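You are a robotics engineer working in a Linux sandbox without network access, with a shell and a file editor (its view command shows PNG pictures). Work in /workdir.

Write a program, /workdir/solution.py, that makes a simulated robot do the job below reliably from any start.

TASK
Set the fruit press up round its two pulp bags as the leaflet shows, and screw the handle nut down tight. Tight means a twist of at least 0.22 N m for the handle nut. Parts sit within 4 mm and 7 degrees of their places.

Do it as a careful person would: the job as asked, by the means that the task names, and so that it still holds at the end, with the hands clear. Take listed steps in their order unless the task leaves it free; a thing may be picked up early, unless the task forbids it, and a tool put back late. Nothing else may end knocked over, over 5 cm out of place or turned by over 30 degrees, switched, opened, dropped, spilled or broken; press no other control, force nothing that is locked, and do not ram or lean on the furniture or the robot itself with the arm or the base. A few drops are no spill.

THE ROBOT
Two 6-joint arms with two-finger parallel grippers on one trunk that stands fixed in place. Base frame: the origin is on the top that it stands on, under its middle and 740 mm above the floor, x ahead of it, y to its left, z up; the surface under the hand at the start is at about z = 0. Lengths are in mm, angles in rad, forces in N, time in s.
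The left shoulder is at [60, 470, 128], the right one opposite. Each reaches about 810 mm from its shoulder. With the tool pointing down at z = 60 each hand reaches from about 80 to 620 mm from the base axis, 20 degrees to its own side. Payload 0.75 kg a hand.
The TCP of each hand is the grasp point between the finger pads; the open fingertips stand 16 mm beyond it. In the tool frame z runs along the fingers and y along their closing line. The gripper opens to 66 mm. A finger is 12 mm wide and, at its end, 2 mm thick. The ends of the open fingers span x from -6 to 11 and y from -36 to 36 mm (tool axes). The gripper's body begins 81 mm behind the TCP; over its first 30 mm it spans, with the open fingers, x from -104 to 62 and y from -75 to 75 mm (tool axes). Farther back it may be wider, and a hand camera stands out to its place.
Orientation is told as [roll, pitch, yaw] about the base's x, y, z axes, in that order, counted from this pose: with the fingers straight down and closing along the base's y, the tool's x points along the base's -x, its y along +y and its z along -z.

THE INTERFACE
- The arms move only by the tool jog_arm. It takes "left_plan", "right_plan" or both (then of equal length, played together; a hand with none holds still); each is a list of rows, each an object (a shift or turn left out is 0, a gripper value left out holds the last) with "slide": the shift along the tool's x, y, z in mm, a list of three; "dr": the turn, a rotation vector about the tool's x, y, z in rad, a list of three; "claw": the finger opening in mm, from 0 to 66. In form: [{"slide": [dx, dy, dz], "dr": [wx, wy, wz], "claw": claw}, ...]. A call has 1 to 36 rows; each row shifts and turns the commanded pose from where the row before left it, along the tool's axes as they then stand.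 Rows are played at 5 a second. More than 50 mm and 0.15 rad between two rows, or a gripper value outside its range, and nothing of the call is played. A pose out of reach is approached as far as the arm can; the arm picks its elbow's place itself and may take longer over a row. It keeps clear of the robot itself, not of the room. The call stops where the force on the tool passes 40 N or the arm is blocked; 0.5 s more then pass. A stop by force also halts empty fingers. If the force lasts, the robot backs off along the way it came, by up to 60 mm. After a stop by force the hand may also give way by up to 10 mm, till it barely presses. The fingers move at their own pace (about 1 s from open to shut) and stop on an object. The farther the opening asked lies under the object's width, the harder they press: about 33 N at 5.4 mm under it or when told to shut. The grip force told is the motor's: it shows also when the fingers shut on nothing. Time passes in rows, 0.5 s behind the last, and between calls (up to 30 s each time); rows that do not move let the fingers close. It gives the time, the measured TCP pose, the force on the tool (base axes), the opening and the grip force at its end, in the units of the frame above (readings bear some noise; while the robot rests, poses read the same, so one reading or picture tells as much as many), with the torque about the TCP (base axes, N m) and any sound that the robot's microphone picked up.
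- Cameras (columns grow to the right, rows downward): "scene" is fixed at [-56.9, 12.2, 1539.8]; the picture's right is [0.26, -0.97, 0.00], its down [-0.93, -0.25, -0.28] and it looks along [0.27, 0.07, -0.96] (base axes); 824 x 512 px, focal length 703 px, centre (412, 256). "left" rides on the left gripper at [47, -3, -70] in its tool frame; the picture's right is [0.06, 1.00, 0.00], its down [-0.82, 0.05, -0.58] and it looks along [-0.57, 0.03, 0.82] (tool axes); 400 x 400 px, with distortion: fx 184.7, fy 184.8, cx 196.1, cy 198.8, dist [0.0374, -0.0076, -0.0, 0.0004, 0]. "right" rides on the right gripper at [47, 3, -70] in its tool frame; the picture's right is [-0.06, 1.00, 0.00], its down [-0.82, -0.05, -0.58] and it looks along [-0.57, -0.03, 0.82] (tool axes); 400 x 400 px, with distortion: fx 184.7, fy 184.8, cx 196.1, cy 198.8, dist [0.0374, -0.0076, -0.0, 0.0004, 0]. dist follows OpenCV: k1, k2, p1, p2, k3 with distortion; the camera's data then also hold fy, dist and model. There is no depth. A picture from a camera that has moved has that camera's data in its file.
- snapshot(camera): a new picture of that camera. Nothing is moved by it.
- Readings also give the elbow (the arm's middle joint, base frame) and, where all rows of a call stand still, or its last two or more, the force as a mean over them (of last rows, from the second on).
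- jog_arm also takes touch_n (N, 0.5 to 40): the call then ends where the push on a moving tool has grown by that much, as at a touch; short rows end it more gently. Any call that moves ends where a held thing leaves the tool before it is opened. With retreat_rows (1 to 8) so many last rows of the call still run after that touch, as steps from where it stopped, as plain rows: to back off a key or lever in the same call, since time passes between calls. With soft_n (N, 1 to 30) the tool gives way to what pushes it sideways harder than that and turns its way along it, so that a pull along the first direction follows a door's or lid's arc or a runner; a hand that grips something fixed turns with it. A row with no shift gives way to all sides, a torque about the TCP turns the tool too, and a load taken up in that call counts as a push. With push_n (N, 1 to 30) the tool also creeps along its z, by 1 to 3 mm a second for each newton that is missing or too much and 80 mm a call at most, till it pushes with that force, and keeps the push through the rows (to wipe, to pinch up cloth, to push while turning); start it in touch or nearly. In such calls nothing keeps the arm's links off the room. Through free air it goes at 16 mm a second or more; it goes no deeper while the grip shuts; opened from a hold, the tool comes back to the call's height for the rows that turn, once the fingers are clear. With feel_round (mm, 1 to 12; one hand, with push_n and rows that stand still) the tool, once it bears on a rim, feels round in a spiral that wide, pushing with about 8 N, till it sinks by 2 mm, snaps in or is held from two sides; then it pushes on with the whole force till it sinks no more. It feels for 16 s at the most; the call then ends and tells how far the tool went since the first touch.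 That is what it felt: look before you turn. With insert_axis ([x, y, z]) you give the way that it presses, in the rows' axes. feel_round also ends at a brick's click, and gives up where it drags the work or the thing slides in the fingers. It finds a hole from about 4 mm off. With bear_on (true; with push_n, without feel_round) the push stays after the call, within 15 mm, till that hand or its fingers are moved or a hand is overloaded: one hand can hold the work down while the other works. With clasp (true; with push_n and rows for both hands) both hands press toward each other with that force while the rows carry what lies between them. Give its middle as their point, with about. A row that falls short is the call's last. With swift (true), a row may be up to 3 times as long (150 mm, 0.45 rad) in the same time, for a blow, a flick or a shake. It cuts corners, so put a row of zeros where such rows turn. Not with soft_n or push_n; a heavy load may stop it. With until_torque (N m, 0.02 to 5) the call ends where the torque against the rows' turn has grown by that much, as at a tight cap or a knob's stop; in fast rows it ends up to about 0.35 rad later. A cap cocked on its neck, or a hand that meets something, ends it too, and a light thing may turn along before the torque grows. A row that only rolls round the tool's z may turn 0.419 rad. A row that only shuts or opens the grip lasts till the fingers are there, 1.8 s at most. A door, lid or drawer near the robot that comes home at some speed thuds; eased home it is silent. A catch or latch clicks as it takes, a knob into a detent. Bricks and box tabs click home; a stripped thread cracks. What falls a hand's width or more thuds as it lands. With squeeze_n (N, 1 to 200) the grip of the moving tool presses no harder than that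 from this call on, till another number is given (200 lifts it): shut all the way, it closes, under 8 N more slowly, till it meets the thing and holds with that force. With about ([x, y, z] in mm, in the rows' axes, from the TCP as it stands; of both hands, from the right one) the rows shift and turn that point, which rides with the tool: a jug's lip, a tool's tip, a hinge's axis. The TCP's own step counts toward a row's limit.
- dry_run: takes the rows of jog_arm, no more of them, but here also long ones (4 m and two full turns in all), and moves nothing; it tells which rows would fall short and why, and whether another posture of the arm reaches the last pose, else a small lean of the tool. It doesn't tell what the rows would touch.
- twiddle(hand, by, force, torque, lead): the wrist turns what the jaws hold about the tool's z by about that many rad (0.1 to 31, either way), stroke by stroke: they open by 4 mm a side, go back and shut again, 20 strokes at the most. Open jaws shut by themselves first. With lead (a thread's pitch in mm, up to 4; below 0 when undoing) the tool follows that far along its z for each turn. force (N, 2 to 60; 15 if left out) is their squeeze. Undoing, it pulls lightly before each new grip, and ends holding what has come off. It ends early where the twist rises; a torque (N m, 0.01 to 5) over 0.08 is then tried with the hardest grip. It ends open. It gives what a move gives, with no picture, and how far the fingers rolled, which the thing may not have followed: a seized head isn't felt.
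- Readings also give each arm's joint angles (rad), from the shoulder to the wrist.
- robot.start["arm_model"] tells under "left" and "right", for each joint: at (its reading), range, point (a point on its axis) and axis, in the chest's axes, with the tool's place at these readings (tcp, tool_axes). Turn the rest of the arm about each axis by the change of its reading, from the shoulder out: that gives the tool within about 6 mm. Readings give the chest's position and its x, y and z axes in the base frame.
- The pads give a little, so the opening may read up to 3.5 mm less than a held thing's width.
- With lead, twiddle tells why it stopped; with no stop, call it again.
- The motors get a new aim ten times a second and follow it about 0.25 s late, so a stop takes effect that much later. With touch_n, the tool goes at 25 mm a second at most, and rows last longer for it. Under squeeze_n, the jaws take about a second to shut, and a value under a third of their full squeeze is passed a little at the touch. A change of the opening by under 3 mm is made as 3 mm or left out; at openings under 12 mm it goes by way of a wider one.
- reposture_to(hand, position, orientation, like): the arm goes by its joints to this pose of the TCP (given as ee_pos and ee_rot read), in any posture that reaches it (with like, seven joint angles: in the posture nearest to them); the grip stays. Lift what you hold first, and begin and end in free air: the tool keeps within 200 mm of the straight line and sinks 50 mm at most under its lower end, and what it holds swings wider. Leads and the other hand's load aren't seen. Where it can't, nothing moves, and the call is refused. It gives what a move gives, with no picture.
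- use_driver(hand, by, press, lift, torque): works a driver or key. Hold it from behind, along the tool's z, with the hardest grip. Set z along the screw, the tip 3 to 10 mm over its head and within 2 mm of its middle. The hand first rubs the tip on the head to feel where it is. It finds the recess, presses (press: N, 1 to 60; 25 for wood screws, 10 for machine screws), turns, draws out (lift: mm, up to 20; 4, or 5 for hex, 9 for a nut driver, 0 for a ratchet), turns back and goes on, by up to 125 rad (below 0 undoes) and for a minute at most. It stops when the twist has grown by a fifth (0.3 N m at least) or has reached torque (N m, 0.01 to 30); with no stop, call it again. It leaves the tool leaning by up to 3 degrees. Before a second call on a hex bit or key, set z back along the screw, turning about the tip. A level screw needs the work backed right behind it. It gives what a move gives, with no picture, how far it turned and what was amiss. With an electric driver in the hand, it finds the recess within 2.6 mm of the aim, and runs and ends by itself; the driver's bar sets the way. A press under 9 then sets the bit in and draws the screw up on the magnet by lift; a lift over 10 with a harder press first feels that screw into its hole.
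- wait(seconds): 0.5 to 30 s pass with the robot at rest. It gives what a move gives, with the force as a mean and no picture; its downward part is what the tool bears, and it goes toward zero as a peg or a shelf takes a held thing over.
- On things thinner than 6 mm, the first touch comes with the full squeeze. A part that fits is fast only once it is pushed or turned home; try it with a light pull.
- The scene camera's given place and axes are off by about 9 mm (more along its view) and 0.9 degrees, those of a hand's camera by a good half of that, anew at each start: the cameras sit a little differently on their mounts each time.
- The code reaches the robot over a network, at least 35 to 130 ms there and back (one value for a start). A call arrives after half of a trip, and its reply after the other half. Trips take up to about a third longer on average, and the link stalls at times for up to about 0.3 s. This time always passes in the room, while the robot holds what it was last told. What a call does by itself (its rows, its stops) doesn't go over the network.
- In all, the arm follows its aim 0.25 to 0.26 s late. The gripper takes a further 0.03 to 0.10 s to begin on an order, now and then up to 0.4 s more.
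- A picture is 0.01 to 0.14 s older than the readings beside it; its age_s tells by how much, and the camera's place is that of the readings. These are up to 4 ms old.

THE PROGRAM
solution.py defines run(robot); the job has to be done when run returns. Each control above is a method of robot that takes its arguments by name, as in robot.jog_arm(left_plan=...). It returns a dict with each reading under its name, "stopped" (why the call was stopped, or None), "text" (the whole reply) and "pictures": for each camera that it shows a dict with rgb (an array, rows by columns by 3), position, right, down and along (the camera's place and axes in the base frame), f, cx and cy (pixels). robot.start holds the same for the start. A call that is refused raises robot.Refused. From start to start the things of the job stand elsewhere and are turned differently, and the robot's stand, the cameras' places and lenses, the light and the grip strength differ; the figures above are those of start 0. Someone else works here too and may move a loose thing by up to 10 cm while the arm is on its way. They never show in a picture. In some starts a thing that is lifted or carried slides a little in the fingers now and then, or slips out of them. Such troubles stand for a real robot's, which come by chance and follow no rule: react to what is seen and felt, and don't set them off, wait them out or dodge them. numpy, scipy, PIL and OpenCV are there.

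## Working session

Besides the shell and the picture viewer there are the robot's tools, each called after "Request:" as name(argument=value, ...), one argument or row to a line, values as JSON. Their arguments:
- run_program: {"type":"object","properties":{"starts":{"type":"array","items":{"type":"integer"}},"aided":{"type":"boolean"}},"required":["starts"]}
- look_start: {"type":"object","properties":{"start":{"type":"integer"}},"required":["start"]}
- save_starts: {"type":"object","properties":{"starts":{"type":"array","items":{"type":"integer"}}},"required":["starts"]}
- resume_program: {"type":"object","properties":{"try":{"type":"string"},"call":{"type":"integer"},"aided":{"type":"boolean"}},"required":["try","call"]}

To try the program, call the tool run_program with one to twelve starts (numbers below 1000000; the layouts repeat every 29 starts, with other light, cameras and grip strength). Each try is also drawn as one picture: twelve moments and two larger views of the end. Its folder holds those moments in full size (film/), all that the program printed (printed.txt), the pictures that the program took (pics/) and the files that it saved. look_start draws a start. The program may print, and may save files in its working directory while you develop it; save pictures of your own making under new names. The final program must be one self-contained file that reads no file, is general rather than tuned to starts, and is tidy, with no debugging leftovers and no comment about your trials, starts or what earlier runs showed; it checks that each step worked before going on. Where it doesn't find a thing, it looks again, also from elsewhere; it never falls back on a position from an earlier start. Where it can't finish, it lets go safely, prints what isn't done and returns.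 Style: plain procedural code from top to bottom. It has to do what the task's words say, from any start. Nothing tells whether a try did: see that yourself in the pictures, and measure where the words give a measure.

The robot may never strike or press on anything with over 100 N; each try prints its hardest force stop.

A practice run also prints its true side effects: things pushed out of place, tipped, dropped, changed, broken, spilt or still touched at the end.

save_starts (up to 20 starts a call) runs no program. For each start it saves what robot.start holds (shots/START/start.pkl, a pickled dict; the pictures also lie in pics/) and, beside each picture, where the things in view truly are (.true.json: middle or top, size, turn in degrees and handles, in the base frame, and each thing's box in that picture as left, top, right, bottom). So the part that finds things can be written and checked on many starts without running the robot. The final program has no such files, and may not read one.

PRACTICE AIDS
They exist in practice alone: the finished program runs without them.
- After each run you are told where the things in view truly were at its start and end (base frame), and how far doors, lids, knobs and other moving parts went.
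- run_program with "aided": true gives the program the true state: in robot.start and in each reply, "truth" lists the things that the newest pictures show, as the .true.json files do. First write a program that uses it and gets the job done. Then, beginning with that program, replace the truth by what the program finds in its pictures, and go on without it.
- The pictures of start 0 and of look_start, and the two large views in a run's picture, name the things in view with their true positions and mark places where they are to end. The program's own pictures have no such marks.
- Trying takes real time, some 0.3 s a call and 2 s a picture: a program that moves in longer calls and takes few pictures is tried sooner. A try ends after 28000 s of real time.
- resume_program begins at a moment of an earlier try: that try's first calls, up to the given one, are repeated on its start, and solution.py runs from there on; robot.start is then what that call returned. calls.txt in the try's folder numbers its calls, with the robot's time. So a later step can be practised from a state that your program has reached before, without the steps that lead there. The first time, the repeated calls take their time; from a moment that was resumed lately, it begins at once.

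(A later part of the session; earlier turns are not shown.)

```bash
cd /workdir && wc -l src/*.py && cat src/10_geometry.py src/20_arms.py src/30_parts.py
```

```text
   81 src/10_geometry.py
   99 src/20_arms.py
  202 src/30_parts.py
  289 src/40_vision.py
  281 src/50_search.py
  177 src/60_room.py
  147 src/70_motion.py
  342 src/80_plan.py
   92 src/85_survey.py
  199 src/90_handle.py
  108 src/95_nut.py
   93 src/99_run.py
 2110 total
"""Builds the fruit press round its two pulp bags and screws the handle nut down.

The hand cameras find the parts and calibrate both arms on them. Each part is then looked at,
picked up, measured in the fingers, lowered to its place and looked at again.
Lengths are in mm and angles in rad; a pose is a 4 x 4 matrix in the base frame.
"""
from types import SimpleNamespace as Record

import cv2
import numpy as np
from numpy.linalg import inv, norm
from scipy.linalg import block_diag
from scipy.optimize import linear_sum_assignment
from scipy.sparse.csgraph import dijkstra
from scipy.spatial import cKDTree
from scipy.spatial.transform import Rotation

DEG = np.pi / 180
X, Y, Z = 0, 1, 2


# ---------------------------------------------------------------- poses

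def turn(axis, angle):
    """Rotation about a coordinate axis; an array of angles gives an array of poses."""
    angle = np.asarray(angle, float)
    pose = np.tile(np.eye(4), angle.shape + (1, 1))
    i, j = (axis + 1) % 3, (axis + 2) % 3
    pose[..., i, i] = pose[..., j, j] = np.cos(angle)
    pose[..., j, i] = np.sin(angle)
    pose[..., i, j] = -np.sin(angle)
    return pose


def shift(x=0.0, y=0.0, z=0.0):
    offset = np.stack(np.broadcast_arrays(x, y, z), -1)
    pose = np.tile(np.eye(4), offset.shape[:-1] + (1, 1))
    pose[..., :3, 3] = offset
    return pose


def apply(pose, points):
    return points @ pose[..., :3, :3].swapaxes(-1, -2) + pose[..., None, :3, 3]


def step_pose(step):
    """Pose from a shift and a rotation vector."""
    pose = shift(*step[:3])
    pose[:3, :3] = cv2.Rodrigues(np.array(step[3:], float))[0]
    return pose


def pose_step(pose):
    return np.r_[pose[:3, 3], Rotation.from_matrix(pose[:3, :3]).as_rotvec()]


def twists(pose):
    """Turns a small step in the pose's own axes into a twist about the base's origin."""
    rotation = pose[:3, :3]
    matrix = block_diag(rotation, rotation)
    matrix[:3, 3:] = np.cross(pose[:3, 3], rotation.T).T
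    return matrix


def heading(pose):
    return np.arctan2(pose[Y, X], pose[X, X])


def wrap(angle):
    return (angle + np.pi) % (2 * np.pi) - np.pi


def unit(vectors):
    return vectors / (norm(vectors, axis=-1, keepdims=True) + 1e-12)


def spread(x, y, z, roll, pitch, yaw):
    """Uncertainty of a pose in its own axes, from mm and degrees."""
    return np.diag([x, y, z, roll * DEG, pitch * DEG, yaw * DEG])


# ---------------------------------------------------------------- the arms' geometry

UPPER_ARM, FOREARM, WRIST_TO_TCP = (59.55, 300.0), 300.0, 199.8
JOINT_LOW = np.array([-2.6, -1.6, 0.42, -2.95, 0.27, -2.95])
JOINT_HIGH = np.array([2.6, 1.15, 2.9, 2.95, 2.1, 2.95])
FINGERS_DOWN = turn(Y, np.pi)
FLANGE = turn(Y, np.pi / 2)
WIDE_OPEN = 66.0


def links(arm, joints):
    """Poses of upper arm, forearm, wrist and tool when the motors read these angles."""
    q = np.moveaxis(joints + arm.offsets, -1, 0)
    upper = arm.stand @ turn(Z, arm.sense * q[0]) @ turn(Y, q[1])
    fore = upper @ shift(UPPER_ARM[0], 0, UPPER_ARM[1]) @ turn(Y, q[2] - np.pi / 2)
    wrist = fore @ shift(FOREARM) @ turn(X, arm.sense * q[3]) @ turn(Y, q[4])
    tool = wrist @ shift(WRIST_TO_TCP) @ turn(X, arm.sense * q[5]) @ FLANGE
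    return upper, fore, wrist, tool


def tool_pose(arm, joints):
    return links(arm, joints)[3]


def solve_joints(arm, tool):
    """Motor angles for a tool pose, with the elbow up and the wrist bent forward."""
    tool = inv(arm.stand) @ tool
    wrist = tool[..., :3, 3] - WRIST_TO_TCP * tool[..., :3, Z]
    upper, crank = np.hypot(*UPPER_ARM), np.arctan2(*UPPER_ARM)
    cosine = ((wrist ** 2).sum(-1) - upper ** 2 - FOREARM ** 2) / (2 * upper * FOREARM)
    bend = np.arccos(np.clip(cosine, -1, 1))
    waist = np.arctan2(wrist[..., Y], wrist[..., X])
    shoulder = (np.arctan2(norm(wrist[..., :2], axis=-1), wrist[..., Z]) - crank
                - np.arctan2(FOREARM * np.sin(bend), upper + FOREARM * np.cos(bend)))
    rest = turn(Y, np.pi / 2 - shoulder - bend - crank) @ turn(Z, -waist) @ tool @ FLANGE.T
    return np.stack([arm.sense * waist, shoulder, bend + crank,
                     arm.sense * np.arctan2(rest[..., Y, X], -rest[..., Z, X]),
                     np.arccos(np.clip(rest[..., X, X], -1, 1)),
                     arm.sense * np.arctan2(rest[..., X, Y], rest[..., X, Z])], -1) - arm.offsets


def reach(arm, tool):
    """Like solve_joints, but nan where a joint would leave its range."""
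    joints = solve_joints(arm, tool)
    within = ((joints >= JOINT_LOW) & (joints <= JOINT_HIGH)).all(-1, keepdims=True)
    return np.where(within, joints, np.nan)


def joint_twists(arm, joints):
    upper, fore, wrist, _ = links(arm, joints)
    axes = np.array([arm.sense * arm.stand[:3, Z], upper[:3, Y], fore[:3, Y],
                     arm.sense * fore[:3, X], wrist[:3, Y], arm.sense * wrist[:3, X]])
    points = np.array([link[:3, 3] for link in (upper, upper, fore, wrist, wrist, wrist)])
    return np.c_[np.cross(points, axes), axes].T


def shoulder_load(arm, joints, mass):
    """The torque in N m that the arm's weight and a load of so many kg put on the shoulder."""
    _, fore, wrist, tool = links(arm, joints)
    levers = [norm((link - arm.stand)[..., :2, 3], axis=-1) for link in (fore, wrist, tool)]
    return 0.00981 * sum(share * lever for share, lever in zip((0.99, 0.89, 0.38 + mass), levers))


def leaning(azimuth, tilt, roll=0.0):
    """A tool that points along the azimuth, tilted from straight down; camera below at roll 0."""
    return turn(Z, azimuth) @ turn(Y, -np.asarray(tilt)) @ FINGERS_DOWN @ turn(Z, roll)


def finger_section(z):
    """A finger's extent at this z of the tool: from and to along x, and outward from its pad."""
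    return [np.interp(z, [-62, -42, -25, -4, 16], values) for values in (
        [-31, -23, -15.5, -8, -1], [31, 23, 17.3, 13.1, 9.1], [4, 4, 2, 0, 0],
        [27, 27, 19, 10, 1.5])]


def corners(xs, ys, zs):
    return np.array([(x, y, z) for x in xs for y in ys for z in zs], float)


HAND_BOXES = [((-32, 32), (-75, 75), (-112, -81)), ((-30, 30), (-35, 35), (-175, -112)),
              ((44, 62), (-12, 12), (-86, -62)), ((-110, -60), (-21, 21), (-135, -95)),
              ((-60, -30), (-15, 15), (-140, -110))]


def arm_pieces(arm, joints, opening):
    """The arm as convex pieces, each given by its corners in the base frame."""
    upper, fore, _, tool = links(arm, joints)
    pieces = [corners(*box) for box in HAND_BOXES]
    for side in (1, -1):
        for span in ((16, -4), (-4, -25), (-25, -42), (-42, -66)):
            pieces.append(np.vstack([
                corners((low, high), side * (opening / 2 + np.array([inner, outer])), [z])
                for z, (low, high, inner, outer) in zip(span, map(finger_section, span))]))
    return [apply(tool, piece) for piece in pieces] + [
        apply(fore, corners((-30, 330), (-36, 36), (-28, 28))),
        apply(upper, corners((-30, 70), (-45, 45), (0, 330))),
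        apply(arm.stand, corners((-100, 100), (-100, 100), (-128, 20)))]


# ---------------------------------------------------------------- the shapes of the things

def outline(points, z):
    return np.c_[np.array(points, float), np.full(len(points), float(z))]


def circle(radius, z, count=24, centre=(0, 0), start=0.0):
    angles = start + np.arange(count) * 2 * np.pi / count
    return outline(radius * np.c_[np.cos(angles), np.sin(angles)] + centre, z)


def oblong(half_x, half_y, z, centre=(0, 0)):
    return outline(np.array([[1, 1], [-1, 1], [-1, -1], [1, -1]]) * (half_x, half_y) + centre, z)


def arc(radius, half_angle, count):
    angles = np.linspace(-half_angle, half_angle, count)
    return radius * np.c_[np.cos(angles), np.sin(angles)]


def loft(rings, hollow=False):
    """Vertices and triangles of the solid through these rings; a hollow one closes on itself."""
    count, levels = len(rings[0]), len(rings)
    here, ahead = np.arange(count), np.roll(np.arange(count), -1)
    faces = []
    for level in range(levels if hollow else levels - 1):
        low, high = level * count, (level + 1) % levels * count
        faces += [np.c_[low + here, low + ahead, high + ahead],
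                  np.c_[low + here, high + ahead, high + here]]
    if not hollow:
        hub, top = np.full(count, levels * count), (levels - 1) * count
        faces += [np.c_[hub, ahead, here], np.c_[hub + 1, top + here, top + ahead]]
        rings = list(rings) + [rings[0].mean(0), rings[-1].mean(0)]
    return np.vstack(rings), np.vstack(faces)


def lathe(profile, count=24, centre=(0, 0), hollow=False, start=0.0):
    return loft([circle(radius, z, count, centre, start) for radius, z in profile], hollow)


def box(half_x, half_y, low, high, centre=(0, 0)):
    return loft([oblong(half_x, half_y, z, centre) for z in (low, high)])


def moved(pose, solid):
    return apply(pose, solid[0]), solid[1]


def rod(start, end, radius):
    """A round bar between two points of the x-z plane."""
    run = np.subtract(end, start)
    return moved(shift(start[0], 0, start[1]) @ turn(Y, np.arctan2(*run)),
                 lathe([(radius, 0), (radius, norm(run))], 10))


def skin_points(triangles, spacing):
    """Points all over the triangles, about so far apart."""
    points = []
    for triangle in triangles:
        sides = norm(np.roll(triangle, 1, 0) - np.roll(triangle, 2, 0), axis=1)
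        apex, first, second = np.roll(triangle, -sides.argmin(), 0)
        across = np.linspace(first, second, int(2 * sides.min() / spacing) + 2)
        along = np.linspace(0, 1, int(2 * sides.max() / spacing) + 2)[:, None, None]
        points.append((apex + along * (across - apex)).reshape(-1, 3))
    points = np.vstack(points)
    cells = np.round(points / spacing).astype(int) @ [1 << 24, 1 << 12, 1]
    return points[np.unique(cells, return_index=True)[1]]


def make_shape(colour, solids, marks=(), crease=0.85, spacing=2.5):
    """Faces, edges and skin of a thing; marks are outlines drawn on faces that look up."""
    triangles, edges = [], []
    for vertices, faces in solids:
        corner = vertices[faces]
        normals = unit(np.cross(corner[:, 1] - corner[:, 0], corner[:, 2] - corner[:, 0]))
        ends = np.vstack([faces[:, [0, 1]], faces[:, [1, 2]], faces[:, [2, 0]]])
        order = np.argsort(ends.min(1) * len(vertices) + ends.max(1), kind="stable")
        one, other = normals[order[0::2] % len(faces)], normals[order[1::2] % len(faces)]
        edge = np.concatenate([vertices[ends[order[0::2]]], one[:, None], other[:, None]], 1)
        edges.append(edge[(one * other).sum(1) < 0.9999])
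        triangles.append(corner)
    for mark in marks:
        up = np.tile([0, 0, 1.0], (len(mark), 1))
        edges.append(np.stack([mark, np.roll(mark, -1, 0), up, up], 1))
    triangles, edges = np.vstack(triangles), np.vstack(edges)
    bend = (edges[:, 2] * edges[:, 3]).sum(1)
    skin = skin_points(triangles, spacing)
    low, high = triangles.min((0, 1)), triangles.max((0, 1))
    return Record(colour=colour, triangles=triangles, edges=edges, drawn=bend > 0.9999,
                  sharp=(bend < crease) | (bend > 0.9999), skin=skin, low=low, high=high,
                  middle=(low + high) / 2, radius=norm(skin - (low + high) / 2, axis=1).max())


SPINDLE = [(7.5, 56), (7.5, 245), (5.2, 253)]
RACK_FLOOR = 8.0


def spindle_shape():
    return make_shape("grey", [lathe(SPINDLE, 12)], crease=0.75)


def base_shape():
    solids = [lathe([(102.5, 38.1), (112, 67.1), (106.9, 67.1), (99.1, 49)], 48),
              lathe(SPINDLE, 12), box(10, 20, 49, 56.2), rod((-105, 44.5), (-132, 39), 6.8)]
    for leg in turn(Z, np.arange(3) * 120 * DEG):
        solids += [moved(leg, lathe([(16, 0), (16, 5.5)], 16, (112.6, 0))),
                   moved(leg, rod((114.7, 6), (89.4, 42), 9))]
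    return make_shape("red", solids, crease=0.75)


def floor_shape():
    octagon = [(apothem / np.cos(np.pi / 8), z)
               for apothem, z in ((59.5, 6), (58, 21.8), (55.35, 21.8), (55.35, 6))]
    wedge = loft([outline([(63.7, -tip), (74.4, -heel), (74.4, heel), (63.7, tip)], z)
                  for tip, heel, z in ((3.07, 7.35, 6), (1.44, 5.83, 21.75))])
    solids = [lathe([(80, 0), (80, 24), (76, 24), (73.55, 6)], 48),
              lathe(octagon, 8, hollow=True, start=np.pi / 8)]
    solids += [moved(turn(Z, (k + 0.5) * np.pi / 4), wedge) for k in range(8)]
    solids += [box(8.6, 15.2, 6, 16.5, (0, y)) for y in (-38.7, 38.7)]
    return make_shape("grey", solids, [oblong(10.4, 20.6, 6.02)])


def stave_shape():
    return make_shape("wood", [loft([
        outline(np.r_[arc(radius, np.arcsin(21 / radius), 7), [(60, 21), (60, -21)]] - (66.5, 0), z)
        for radius, z in ((73, 0), (73, 94), (69.2, 94.01), (69.2, 112), (66, 120))])])


def bag_shape():
    return make_shape("purple", [loft([
        outline(arc(radius, np.arccos(flat / radius), 15) - (31, 0), z)
        for radius, flat, z in ((49.2, 12, 0), (51.7, 11.2, 6.5), (51.2, 11.2, 87.6),
                                (48.1, 12.1, 91.5))])], crease=-2)


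def hoop_shape():
    ring = lathe([(72.8, 0), (72.8, 17.6), (70.8, 17.6), (70.8, 0)], 48, hollow=True)
    return make_shape("dark", [ring] + [box(5.5, 11, 0.8, 17.2, (0, y)) for y in (-82.5, 82.5)])


def board_shape():
    rim = arc(58.5, np.arccos(0.84 / 58.5), 19)
    stations = [0, 6, 12, 18]
    notch = np.c_[np.interp(range(19), stations, [0.84, 9.5, 9.5, 0.84]),
                  np.interp(range(19), stations, [-9.7, -9.7, 9.7, 9.7])]
    slab = loft([np.array([(*inner, 0), (*inner, 15.6), (*outer, 15.6), (*outer, 0)])
                 for inner, outer in zip(notch, rim)])
    pegs = [lathe([(4.9, 15.6), (4.9, 36), (2.7, 40)], 12, (24, y)) for y in (-26, 26)]
    return make_shape("wood", [moved(shift(-29.5), solid) for solid in [slab] + pegs], crease=0.8)


def block_shape():
    return make_shape("wood", [box(41, 12, 0, 34)],
                      [circle(5.5, 34.01, 16, (x, 0)) for x in (-24, 24)])


def plate_shape():
    return make_shape("green", [box(20, 52, 0, 21.8)], [circle(8.6, 21.81, 16)])


def washer_shape():
    return make_shape("brass", [lathe([(20.6, 0), (20.6, 11), (9, 11), (9, 0)], hollow=True)])


def nut_shape():
    solids = [lathe([(17.5, 0), (17.5, 33.7), (8.3, 33.7), (8.3, 0)], hollow=True)]
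    ball = [(9.2 * np.sin(a), 16 - 9.2 * np.cos(a)) for a in np.linspace(0.2, np.pi - 0.2, 7)]
    for side in (1, -1):
        solids += [rod((side * 15, 16), (side * 56, 16), 5), lathe(ball, 12, (side * 56, 0))]
    return make_shape("red", solids, crease=0.6)


def rack_shape():
    return make_shape("wood", [box(50, 144.9, 0, RACK_FLOOR)] + [
        box(4.2, 145, 0, 28.3, (x, 0)) for x in (-46.2, -22.2, 22.2, 46.2)], spacing=4)


def leaflet_shape():
    return make_shape("pale", [moved(turn(Y, 29.5 * DEG), box(1, 211, 1, 305))], spacing=6)


# How to make each shape, how many there are, and after how many degrees it looks the same again.
KINDS = {kind: Record(make=make, count=count, period=period) for kind, make, count, period in (
    ("base", base_shape, 1, 360), ("rack", rack_shape, 1, 180), ("leaflet", leaflet_shape, 1, 360),
    ("floor", floor_shape, 1, 180), ("bag", bag_shape, 2, 360), ("hoop", hoop_shape, 1, 180),
    ("plate", plate_shape, 1, 180), ("washer", washer_shape, 1, 15), ("nut", nut_shape, 1, 180),
    ("stave", stave_shape, 8, 360), ("board", board_shape, 2, 360), ("block", block_shape, 2, 180),
    ("spindle", spindle_shape, 0, 15))}

MASSES = {"floor": 0.47, "bag": 0.32, "hoop": 0.2, "nut": 0.2}

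# The ways in which things lie that have fallen over: an axis and the degrees turned about it.
FALLEN = {"stave": [(Y, -90), (Y, 90)]}


def stances(kind, shape):
    """The poses in which a thing rests on the table at the origin, the upright one first."""
    poses = [turn(axis, angle * DEG) @ shift(*-shape.middle) for axis, angle in FALLEN.get(kind, [])]
    return np.array([np.eye(4)] + [shift(z=-apply(pose, shape.skin)[:, Z].min()) @ pose
                                   for pose in poses])
```

```bash
cd /workdir && cat src/40_vision.py src/50_search.py
```

```text
# ---------------------------------------------------------------- pictures

# Hue (degrees), hue tolerance and the least and most saturation, in log(R/G), log(B/G).
TINTS = {"red": (-5, 22, 0.25, 9), "purple": (42, 26, 0.25, 9), "green": (-150, 45, 0.15, 9),
         "wood": (-60, 20, 0.2, 0.9), "brass": (-77, 13, 0.6, 9)}
JOINT_DOUBT = np.array([0.9, 0.45, 0.35, 2.5, 2, 2.5]) * DEG
MOUNT_DOUBT = spread(0.4, 0.4, 0.4, 0.2, 0.2, 0.2)
STAND_DOUBT = spread(5.5, 2.5, 0.4, 0.3, 0.3, 0.1)
ARM_PLAY = spread(0.7, 0.7, 0.7, 0.15, 0.15, 0.15)


def ramp(value, width):
    return np.clip(0.5 + value / width, 0, 1)


def likeness(colours, rgb, white):
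    """How well pixels match each named colour, from 0 to 1; white is the bare table's colour."""
    level = (rgb + 6) / (white + 6)
    red, blue = np.log(level[..., 0] / level[..., 1]), np.log(level[..., 2] / level[..., 1])
    hue, strength = np.arctan2(blue, red), np.hypot(red, blue)
    plain = ramp(0.3 - strength, 0.2)
    matches = []
    for colour in colours:
        if colour in TINTS:
            middle, tolerance, least, most = TINTS[colour]
            match = (ramp(tolerance - abs(wrap(hue - middle * DEG)) / DEG, 12)
                     * ramp(strength - least, least * 0.7) * ramp(most - strength, 0.4))
        elif colour == "dark":
            match = plain * ramp(0.62 - level[..., 1], 0.25)
        elif colour == "pale":
            match = plain * ramp(level[..., 1] - 1.1, 0.2)
        else:
            match = plain
        if colour == "wood":
            glaring = ramp(rgb[..., 0] - 242, 12) * ramp(-blue - 0.1, 0.1) * ramp(0.3 - red, 0.1)
            match = np.maximum(match, glaring)
        if colour == "brass":
            match = np.maximum(match, ramp(rgb[..., :2].min(-1) - 222, 30) * ramp(-blue, 0.1))
        matches.append(match)
    return matches


def camera_pose(picture):
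    pose = shift(*picture["position"])
    axes = np.array([picture["right"], picture["down"], picture["along"]]).T
    pose[:3, :3] = Rotation.from_matrix(axes).as_matrix()
    return pose


def project(lens, points):
    """Pixels of points given in the camera's frame."""
    depth = np.maximum(points[..., Z], 1)
    x, y = points[..., X] / depth, points[..., Y] / depth
    square = np.minimum(x * x + y * y, 3)
    gain = 1 + square * (lens.k1 + square * lens.k2)
    return np.stack([x * gain * lens.fx + lens.cx, y * gain * lens.fy + lens.cy], -1)


def sample(image, pixels):
    pixels = pixels.astype(np.float32)
    return cv2.remap(image, pixels[..., 0], pixels[..., 1], cv2.INTER_LINEAR,
                     borderMode=cv2.BORDER_REPLICATE)


def in_sight(view, points):
    """Pixels of points in the camera's frame, and which are in the picture, clear of the robot."""
    pixels = project(view.lens, points)
    height, width = view.near.shape
    inside = ((pixels[..., 0] > 3) & (pixels[..., 0] < width - 4)
              & (pixels[..., 1] > 3) & (pixels[..., 1] < height - 4) & (points[..., Z] > 8))
    index = np.where(inside[..., None], pixels + 0.5, 0).astype(int)
    return pixels, inside & (points[..., Z] < view.near[index[..., 1], index[..., 0]])


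def robot_depth(w, view, size):
    """For each pixel, the depth from which the robot itself is in the way."""
    near = np.full(size, 5000, np.int16)
    pieces = [(piece, arm is view.arm) for arm in w.arms for piece in
              arm_pieces(arm, arm.joints, arm.opening)[len(HAND_BOXES) * (arm is view.arm):]]
    seen = [(apply(inv(view.pose), piece), own) for piece, own in pieces]
    for points, own in sorted(seen, key=lambda item: -item[0][:, Z].min()):
        chords = np.linspace(points[:, None], points[None], 7).reshape(-1, 3)
        chords = chords[chords[:, Z] > 3]
        if len(chords):
            hull = cv2.convexHull(np.clip(project(view.lens, chords), -2000, 2000).astype(np.int32))
            depth = int(chords[:, Z].min())
            cv2.fillConvexPoly(near, hull, depth)
            cv2.polylines(near, [hull], True, depth, 5 if own else 3)
    return near


def make_view(w, arm, picture):
    joints = solve_joints(arm.told, camera_pose(picture) @ inv(arm.told.mount))
    view = Record(arm=arm, lens=arm.lens, joints=joints, pose=tool_pose(arm, joints) @ arm.mount,
                  rgb=cv2.GaussianBlur(np.asarray(picture["rgb"], np.uint8), (0, 0), 0.6))
    view.near = robot_depth(w, view, view.rgb.shape[:2])
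    spots = corners(np.arange(20, 700, 10), np.arange(-520, 520, 10), [0])
    pixels, clear = in_sight(view, apply(inv(view.pose), spots))
    view.table = view.rgb[tuple(pixels[clear].astype(int).T[::-1])].astype(np.float32)
    view.white = table_colour(view)
    return view


def table_colour(view):
    """The colour of the bare table in this picture."""
    bare = view.table[likeness(["grey"], view.table, view.arm.white)[0] > 0.5]
    return np.median(bare, 0) if len(bare) > 100 else view.arm.white


def balance_white(w, views):
    for arm in w.arms:
        arm.white = np.median(np.vstack([view.table for view in views if view.arm is arm]), 0)
    for view in views:
        view.white = table_colour(view)


def mount_from_fingers(arm, rgb, opening):
    """Where the camera truly sits on the hand, from the outline of the fingers in its picture."""
    sides = [((9.07, 1.44, 15.77), (17.26, 19.04, -25), 1, np.linspace(0.06, 0.8, 14)),
             ((-0.96, 0.04, 15.77), (-15.49, 4.02, -25), -1, np.linspace(0.06, 0.8, 14)),
             ((9.07, 0.04, 15.77), (-0.96, 0.04, 15.77), -1, np.linspace(0.25, 0.75, 4))]
    points, runs = [], []
    for finger in (1, -1):
        for start, end, sense, shares in sides:
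            start, end = (np.array([start, end]) + (0, opening / 2, 0)) * (1, finger, 1)
            points += [start + share * (end - start) for share in shares]
            runs += [sense * finger * unit(end - start)] * len(shares)
    points, ahead = (apply(inv(arm.told.mount), np.add(points, k * np.array(runs))) for k in (0, 1))
    across = unit(project(arm.lens, ahead) - project(arm.lens, points))[:, ::-1] * (-1, 1)
    bright = cv2.GaussianBlur(np.asarray(rgb, np.float32).max(2), (0, 0), 0.8)
    offset = np.zeros(3)
    for pitch, count, gap, ceiling in ((1.2, 13, 2, 110), (0.4, 4, 1, 255), (0.1, 4, 1, 255)):
        trials = offset + pitch * corners(*[range(-count, count + 1)] * 3)
        pixels = project(arm.lens, points - trials[:, None])
        image = np.minimum(bright, ceiling)
        contrast = sample(image, pixels - gap * across) - sample(image, pixels + gap * across)
        offset = trials[contrast.mean(1).argmax()]
    return arm.told.mount @ shift(*offset)


# ---------------------------------------------------------------- fitting shapes to pictures

def covered(points, triangles):
    """Which points lie behind one of the triangles, all in the camera's frame."""
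    a, b, c = triangles.astype(np.float32).swapaxes(0, 1)
    normal = np.cross(b - a, c - a)
    height = (normal * a).sum(1)
    a, b, c, normal, height = (part[height < 0] for part in (a, b, c, normal, height))
    points = (points - 0.8 * unit(points)).astype(np.float32)
    hit = points @ normal.T < height
    for u, v in ((a, b), (b, c), (c, a)):
        hit &= points @ np.cross(u, v).T <= 0
    return hit.any(1)


def hidden(view, points, scene):
    """Which points, in the camera's frame, lie behind a thing of the scene."""
    behind = np.zeros(len(points), bool)
    rays, to_camera = unit(points), inv(view.pose)
    for thing in scene:
        seen = to_camera @ thing.pose
        middle = apply(seen, thing.shape.middle)[0]
        close = ~behind & (middle @ middle - (rays @ middle) ** 2 < thing.shape.radius ** 2)
        if close.any():
            behind[close] = covered(points[close], apply(seen, thing.shape.triangles))
    return behind


def edge_points(view, thing, scene):
    """Points on the thing's edges that the view should show, in the thing's own frame."""
    seen = inv(view.pose) @ thing.pose
    start, end, one, other = thing.shape.edges.swapaxes(0, 1)
    toward = inv(seen)[:3, 3] - start
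    front, also = (toward * one).sum(1) > 0, (toward * other).sum(1) > 0
    chosen = np.flatnonzero((front != also) | (thing.shape.sharp & front & also))
    a, b = (project(view.lens, apply(seen, ends[chosen])) for ends in (start, end))
    lengths = np.minimum(norm(a - b, axis=1), 400) / 3
    marks = np.arange(0.5, lengths.sum())
    slot = np.searchsorted(np.cumsum(lengths), marks)
    edge = chosen[slot]
    run = (end - start)[edge]
    points = end[edge] - run * ((np.cumsum(lengths)[slot] - marks) / lengths[slot])[:, None]
    outward = (np.cross(run, toward[edge]) * (one + other)[edge]).sum(1)
    run = unit(run) * np.where(outward < 0, -1, 1)[:, None]
    clear = in_sight(view, apply(seen, points))[1]
    clear[clear] = ~hidden(view, apply(seen, points[clear]), scene)
    points, run, edge = points[clear], run[clear], edge[clear]
    rays = unit(apply(seen, points))
    beside = 2000 * (rays + 0.012 * unit(np.cross(rays, run @ seen[:3, :3].T)))
    alike = [item for item in scene if item.shape.colour == thing.shape.colour]
    stark = (front != also)[edge] & ~hidden(view, beside, alike) & (thing.shape.colour != "grey")
    return Record(view=view, thing=thing, points=points, runs=run, stark=stark,
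                  drawn=thing.shape.drawn[edge])


def find_edges(pair, span):
    """Looks for edges up to span pixels to either side of where the pair's points should be."""
    view, seen = pair.view, inv(pair.view.pose) @ pair.thing.pose
    points = apply(seen, pair.points)
    pixels = project(view.lens, points)
    along = unit(project(view.lens, apply(seen, pair.points + 0.05 * pair.runs)) - pixels)
    across = along[:, ::-1] * (-1, 1)
    pitch = 1.0 if span > 4 else 0.5
    offsets = np.arange(-span - 3, span + 3.01, pitch)
    line = pixels[:, None] + offsets[:, None] * across[:, None]
    profile = sum(sample(view.rgb, line + k * along[:, None]) / np.float32(3) for k in (-1.2, 0, 1.2))
    match = likeness([pair.thing.shape.colour], profile, view.white)[0]
    far, close = int(2 / pitch), int(1 / pitch)
    slope = norm(profile[:, 2:] - profile[:, :-2], axis=2) / (3.46 * pitch)
    index = np.arange(far + close, len(offsets) - far - close)
    before, peak, after = slope[:, index - 2], slope[:, index - 1], slope[:, index]
    inner, outer = match[:, index - far], match[:, index + far]
    fitting = np.where(pair.stark[:, None], inner * (1 - 0.8 * outer), 0.6 * inner * (1 + outer) / 2)
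    fitting = np.where(pair.drawn[:, None], 0.6 * np.maximum(inner, outer), fitting)
    worth = (peak > before) * (peak >= after) * ramp(peak - 5, 7) * (0.04 + 0.96 * fitting)
    place = offsets[index] + pitch * (before - after) / np.minimum(
        2 * (before + after) - 4 * peak, -1e-6)
    best = np.argsort(-worth, 1)[:, :5]
    pair.offsets, pair.worth = (np.take_along_axis(part, best, 1) for part in (place, worth))
    gradient = np.stack([((project(view.lens, points + 0.01 * axis) - pixels) * across).sum(1)
                         for axis in np.eye(3)], 1) @ view.pose[:3, :3].T * 100
    pair.rates = np.c_[gradient, np.cross(apply(view.pose, points), gradient)]
    pair.noise = np.hypot(0.45, 0.3 * norm(gradient, axis=1))


def calibration_twists(view):
    """How one standard error in each joint, the camera's mount and the arm's stand moves a view."""
    arm = view.arm
    return np.c_[joint_twists(arm, view.joints) * JOINT_DOUBT,
                 twists(view.pose @ inv(arm.mount)) @ MOUNT_DOUBT, twists(arm.stand) @ STAND_DOUBT]


def adjust(views, things, scene, spans, carrier=None, free_views=True, calibrate=False):
    """Moves views and things, each within its doubt, till their edges lie on the pictures' edges.

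    A held thing moves with the carrier's view. Each thing is told its support: the share of its
    edge points that found an edge. Returns the unknowns, in standard errors, by their owners.
    """
    causes = {id(view): {id(view): twists(view.pose @ inv(view.arm.mount)) @ ARM_PLAY}
              if free_views else {} for view in views}
    if calibrate:
        for view in views:
            causes[id(view)][view.arm.name] = calibration_twists(view)
    for thing in things:
        causes[id(thing)] = {id(thing): twists(thing.pose) @ thing.doubt}
        if thing.held:
            causes[id(thing)].update(causes[id(carrier)])
    widths = {key: block.shape[1] for cause in causes.values() for key, block in cause.items()}
    slots = {key: slice(end - widths[key], end)
             for key, end in zip(widths, np.cumsum(list(widths.values())))}
    size = sum(widths.values())
    basis = {owner: np.zeros((6, size)) for owner in causes}
    for owner, cause in causes.items():
        for key, block in cause.items():
            basis[owner][:, slots[key]] = block
    origins = [(item, item.pose) for item in views + things]
    pairs = [edge_points(view, thing, scene) for view in views for thing in things]
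    pairs = [pair for pair in pairs if len(pair.points) >= 6]
    unknowns, earlier = np.zeros(size), np.zeros(size)
    if calibrate:
        for view in views:
            earlier[slots[view.arm.name]] = view.arm.errors
    for span in spans:
        for pair in pairs:
            find_edges(pair, span)
        before = unknowns
        for blur in np.geomspace(span / 2, max(span / 5, 0.5), 4):
            information, pull = np.eye(size), -unknowns - earlier
            for pair in pairs:
                lever = basis[id(pair.thing)] - basis[id(pair.view)]
                used = np.flatnonzero(lever.any(0))
                miss = pair.offsets - (pair.rates @ (lever @ (unknowns - before)))[:, None]
                votes = pair.worth * np.exp(-0.5 * (miss / np.maximum(blur, pair.noise)[:, None]) ** 2)
                total = votes.sum(1)
                weight = min(1, 80 / len(total)) / (total + 0.3) / np.maximum(blur, pair.noise) ** 2
                stiffness = pair.rates.T @ (pair.rates * (weight * total)[:, None])
                information[np.ix_(used, used)] += lever[:, used].T @ stiffness @ lever[:, used]
                pull += lever.T @ (pair.rates.T @ (weight * (votes * miss).sum(1)))
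                pair.support = np.minimum(votes.max(1) / 0.5, 1)
            unknowns = unknowns + np.linalg.solve(information, pull)
        for item, origin in origins:
            item.pose = origin @ step_pose(np.linalg.solve(twists(origin), basis[id(item)] @ unknowns))
    for item, _ in origins:
        support = np.concatenate([[0]] + [pair.support for pair in pairs
                                          if item is pair.thing or item is pair.view])
        item.support, item.points_seen = support.mean(), len(support) - 1
    return Record(unknowns=unknowns, slots=slots, covariance=inv(information), pairs=pairs)


# ---------------------------------------------------------------- searching the table

CELL = 4.0
LEVELS = np.array([5, 13, 21, 31, 44, 60, 82, 108.0])
WHOLE_TABLE = ((30, 830), (-720, 740))
LEAST_MERIT = 0.27


def unexplained(view, things):
    """A mask of the pixels that none of these things covers."""
    mask = np.ones(view.near.shape, np.float32)
    for thing in things:
        points = apply(inv(view.pose) @ thing.pose, thing.shape.skin[::7])
        pixels = project(view.lens, points[points[:, Z] > 20])
        if len(pixels):
            hull = cv2.convexHull(np.clip(pixels, -2000, 2000).astype(np.int32))
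            cv2.fillConvexPoly(mask, hull, 0)
    return cv2.erode(mask, np.ones((3, 3)))


def colour_volume(w, views, area, kinds):
    """For each cell above the table, the share of the views that see a kind's colour there.

    Where a view shows a known thing of that colour, it has no say.
    """
    colours = sorted({w.shapes[kind].colour for kind in kinds})
    xs, ys = (np.arange(*side, CELL) for side in area)
    cells = np.stack(np.meshgrid(xs, ys, LEVELS, indexing="ij"), -1).astype(np.float32)
    cells = cells.reshape(len(xs), -1, 3)
    tallies = np.zeros((len(colours), 2) + cells.shape[:2], np.float32)
    for view in views:
        image = view.rgb.astype(np.float32)
        points = apply(inv(view.pose).astype(np.float32), cells)
        pixels, clear = in_sight(view, points)
        weight = clear * np.clip((800 - norm(points, axis=-1)) / 400, 0, 1)
        for (votes, total), colour, match in zip(tallies, colours, likeness(colours, image, view.white)):
            if colour == "grey":
                contrast = cv2.morphologyEx(image[..., 1], cv2.MORPH_GRADIENT, np.ones((5, 5)))
                match = match * ramp(contrast / view.white[1] - 0.2, 0.25)
            known = [thing for thing in w.things if thing.shape.colour == colour]
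            voice = weight * sample(unexplained(view, known), pixels) if known else weight
            votes += voice * sample(match.astype(np.float32), pixels)
            total += voice
    shares = (tallies[:, 0] / (tallies[:, 1] + 0.15)).reshape(len(colours), len(xs), len(ys), -1)
    return Record(xs=xs, ys=ys, shares=dict(zip(colours, shares)))


def template(shape, pose):
    """What the colour volume should hold round a thing: weights, level by level, summing to 0."""
    half = int((shape.radius + norm(shape.middle[:2])) / CELL) + 6
    cells = np.stack(np.meshgrid(*[np.arange(-half, half + 1) * CELL] * 2, indexing="ij"), -1)
    skin = apply(pose, shape.skin)
    size = int(half * CELL + 260) // 2
    share = np.zeros((len(LEVELS),) + cells.shape[:2], np.float32)
    for slant in -arc(0.8, np.pi / 3 if shape.colour == "pale" else np.pi * 5 / 6, 6):
        shadow = np.zeros((2 * size, 2 * size), np.float32)
        spots = np.round((skin[:, :2] - skin[:, 2:] * slant) / 2).astype(int) + size
        shadow[spots[:, Y], spots[:, X]] = 1
        shadow = cv2.morphologyEx(shadow, cv2.MORPH_CLOSE, np.ones((3, 3)))
        share += [sample(shadow, (cells - z * slant) / 2 + size) / 6 for z in LEVELS]
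    core = share ** 4
    around = cv2.dilate((core.max(0) > 0.5).astype(np.uint8), np.ones((9, 9)))
    halo = (1 - share) ** 4 * around * (LEVELS < skin[:, Z].max() + 30)[:, None, None]
    return core / core.sum() - halo / halo.sum()


def candidates(volume, shape, poses, count):
    """The places where the volume looks most like the thing in one of these poses, best first."""
    shares = np.ascontiguousarray(np.moveaxis(volume.shares[shape.colour], -1, 0))
    scores = np.array([sum(cv2.filter2D(level, -1, weights, borderType=cv2.BORDER_CONSTANT)
                           for level, weights in zip(shares, template(shape, pose)) if weights.any())
                       for pose in poses])
    best = scores.max(0)
    peaks = np.argwhere((best == cv2.dilate(best, np.ones((9, 9)))) & (best > 0.03))
    peaks = peaks[np.argsort(-best[tuple(peaks.T)])[:count]]
    return [shift(volume.xs[i], volume.ys[j]) @ poses[scores[:, i, j].argmax()] for i, j in peaks]


def make_thing(w, kind, pose, doubt=None):
    return Record(kind=kind, shape=w.shapes[kind], pose=pose, doubt=doubt, held=False,
                  placed=False, regrips=0, support=0.0, points_seen=0, merit=0.0)


def of_kind(w, kind):
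    return [thing for thing in w.things if thing.kind == kind]


def middle_of(thing):
    return apply(thing.pose, thing.shape.middle)[0]


def resting_doubt(pose, distance, degrees, height=0.01):
    """Uncertainty of a thing that may shift and turn on what it rests on."""
    level = pose[:3, :3].T
    return block_diag(level, level) @ spread(distance, distance, height, height / 3, height / 3,
                                             degrees)


def views_of(views, point, count):
    """The nearest views that have this point in sight."""
    seen = [apply(inv(view.pose), point) for view in views]
    order = np.argsort([norm(spot) for spot in seen])
    return [views[k] for k in order if in_sight(views[k], seen[k])[1].all()][:count]


def filling(views, thing, scene):
    """The share of the thing's visible skin that has its colour, and how much of it is visible."""
    skin = apply(thing.pose, thing.shape.skin[::len(thing.shape.skin) // 150])
    others, matches = [item for item in scene if item is not thing], [np.zeros(0)]
    for view in views:
        points = apply(inv(view.pose), skin)
        pixels, clear = in_sight(view, points)
        clear[clear] = ~hidden(view, points[clear], others)
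        rgb = sample(view.rgb, pixels + circle(1, 0, 4)[:, None, :2])[:, clear].astype(np.float32)
        matches.append(likeness([thing.shape.colour], rgb, view.white)[0].max(0))
    matches = np.concatenate(matches)
    return matches.sum() / (len(matches) + 1), len(matches) / len(skin)


def overlaps(thing, others):
    """Whether the thing would share its room with another."""
    skin = apply(thing.pose, thing.shape.skin[::5])
    for other in others:
        local = apply(inv(other.pose), skin)
        inside = ((local > other.shape.low - 4) & (local < other.shape.high + 4)).all(1).mean()
        if inside > (0.15 if other.kind == thing.kind else 0.45):
            return True
    return False


def best_fit(w, views, kind, guesses, slack=4):
    """The thing of this kind that fits the views best, starting from each guess of its pose."""
    views = views_of(views, apply(guesses[0], w.shapes[kind].middle)[0], 9)
    trials = [make_thing(w, kind, pose, resting_doubt(pose, slack, 12)) for pose in guesses]
    for spans, keep in (((slack + 3, 4), 3), ((3, 2), 1)):
        for trial in trials:
            adjust(views, [trial], w.things + [trial], spans, free_views=False)
        trials = sorted(trials, key=lambda trial: -trial.support)[:keep]
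    best = trials[0]
    best.merit = best.support * filling(views, best, w.things)[0] * min(1, best.points_seen / 150)
    return best


def upright(pose):
    return pose[Z, Z] > 0.9


def rack_slots(w, pose):
    """If this pose is over the rack, poses along the nearest of its lanes."""
    for rack in of_kind(w, "rack"):
        x, y, _ = apply(inv(rack.pose), pose[:3, 3])[0]
        if abs(x) < 54 and abs(y) < 148:
            lane = 34.2 * np.round(x / 34.2).clip(-1, 1)
            return list(rack.pose @ shift(lane, y + np.array([0, -10, 10]), RACK_FLOOR))
    return []


def grounded(w, pose):
    """An upright pose, set on the table or in the rack."""
    height = RACK_FLOOR if rack_slots(w, pose) else 0
    return shift(z=height - pose[Z, 3]) @ pose if upright(pose) else pose


def look_alikes(w, kind, pose):
    """This pose of a thing, and others that are easily mistaken for it."""
    if not upright(pose):
        middle = shift(*w.shapes[kind].middle)
        return pose @ middle @ [np.eye(4), *(turn(axis, np.pi) for axis in (X, Y, Z))] @ inv(middle)
    if kind == "stave":
        return [pose, *pose @ shift(np.array([0, -4, -8])) @ turn(Z, np.pi)]
    return [pose]


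def guesses_near(w, kind, pose):
    """Poses to start fitting from, for a thing that the colour volume puts about here."""
    if kind == "leaflet":
        return pose @ shift(y=np.arange(-180, 181, 15))
    if not upright(pose):
        return look_alikes(w, kind, pose)
    step = {"base": 15, "floor": 15, "hoop": 15, "bag": 60, "stave": 60}.get(kind, 180)
    spins = turn(Z, np.arange(0, KINDS[kind].period, step) * DEG)
    if kind != "stave":
        return pose @ spins
    slots = [slot @ turn(Z, angle) for slot in rack_slots(w, pose) for angle in (0, np.pi)]
    return [*grounded(w, pose) @ spins, *slots]


def missing(w):
    return [kind for kind, entry in KINDS.items() if len(of_kind(w, kind)) < entry.count]


def discover(w, views, volume, kind, slack=4, fallen=False):
    """Adds the missing things of this kind to the scene, as far as the views show them."""
    shape, wanted = w.shapes[kind], KINDS[kind].count - len(of_kind(w, kind))
    fixed = kind in ("rack", "leaflet")
    yaws = np.arange(-12, 13, 4) if fixed else np.arange(0, KINDS[kind].period, 30)
    families = [turn(Z, yaws * DEG)]
    if fallen and kind in FALLEN:
        families.append(turn(Z, np.arange(0, 180, 12) * DEG) @ stances(kind, shape)[1])
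    found = []
    for poses in families:
        spots = [pose for pose in candidates(volume, shape, poses, 30)
                 if not overlaps(make_thing(w, kind, pose), w.things)]
        found += [best_fit(w, views, kind, guesses_near(w, kind, pose), slack)
                  for pose in spots[:2 * wanted + (10 if kind == "stave" else 3)]]
    for thing in sorted(found, key=lambda thing: -thing.merit):
        if kind in missing(w) and thing.merit > LEAST_MERIT / 2 and not overlaps(thing, w.things):
            pose = grounded(w, thing.pose) if kind == "stave" else thing.pose
            thing = best_fit(w, views, kind, look_alikes(w, kind, pose), 2)
            if thing.merit > LEAST_MERIT:
                w.things.append(thing)


def discover_missing(w, views, area, fallen=False):
    if missing(w):
        volume = colour_volume(w, views, area, missing(w))
        for kind in missing(w):
            discover(w, views, volume, kind, fallen=fallen)


def recalibrate(w, views, spans, slack):
    """Fits the arms' joint offsets, mounts and stands so that all views agree on the things."""
    for thing in w.things:
        thing.doubt = resting_doubt(thing.pose, slack, 3)
    fit = adjust(views, w.things, w.things, spans, calibrate=True)
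    for arm in w.arms:
        error = fit.unknowns[fit.slots[arm.name]]
        arm.errors = arm.errors + error
        arm.offsets = JOINT_DOUBT * arm.errors[:6]
        arm.mount = step_pose(MOUNT_DOUBT @ error[6:12]) @ arm.mount
        arm.stand = arm.stand @ step_pose(STAND_DOUBT @ error[12:])
    for view in views:
        view.pose = tool_pose(view.arm, view.joints) @ view.arm.mount


def map_table(w, views):
    """Finds the press, calibrates the arms on it and on the bulky things, then finds the rest."""
    balance_white(w, views)
    volume = colour_volume(w, views, WHOLE_TABLE, ["base"])
    spots = candidates(volume, w.shapes["base"], [np.eye(4)], 1)
    if not spots:
        raise RuntimeError("the press base is not to be seen")
    w.things = [make_thing(w, "base", spots[0])]
    for spans in ((30, 20), (16, 10), (8, 5)):
        recalibrate(w, views, spans, 15)
    guesses = guesses_near(w, "base", w.things.pop().pose)
    w.things = [best_fit(w, views, "base", guesses)]
    recalibrate(w, views, (6, 4), 10)
    bulky = ("rack", "bag", "plate", "floor")
    volume = colour_volume(w, views, WHOLE_TABLE, bulky)
    for kind in bulky:
        discover(w, views, volume, kind, 8)
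    for spans in ((10, 6), (5, 3)):
        recalibrate(w, views, spans, 10)
    w.things = of_kind(w, "base") + of_kind(w, "rack")
    for spans in ((5, 3), (3, 2)):
        discover_missing(w, views, WHOLE_TABLE)
        recalibrate(w, views, spans, 6)
    recalibrate(w, views, (2, 2), 6)


def refit(w, views, thing, guesses):
    """Fits a known thing afresh, and forgets it if the views do not show it."""
    w.things = [item for item in w.things if item is not thing]
    found = best_fit(w, views, thing.kind, guesses)
    if found.merit > LEAST_MERIT:
        thing.pose, thing.merit = found.pose, found.merit
        w.things.append(thing)


def loose_things(w):
    return [thing for thing in w.things if thing.kind in STEPS and not thing.placed]


def update_map(w, views, area):
    """Checks the loose things that the views show in this area, and seeks the missing ones."""
    for thing in loose_things(w):
        inside = all(low < at < high for at, (low, high) in zip(middle_of(thing), area))
        if inside and not thing.held and filling(views, thing, w.things)[1] > 0.8:
            refit(w, views, thing, [thing.pose])
    discover_missing(w, views, area, fallen=True)
```

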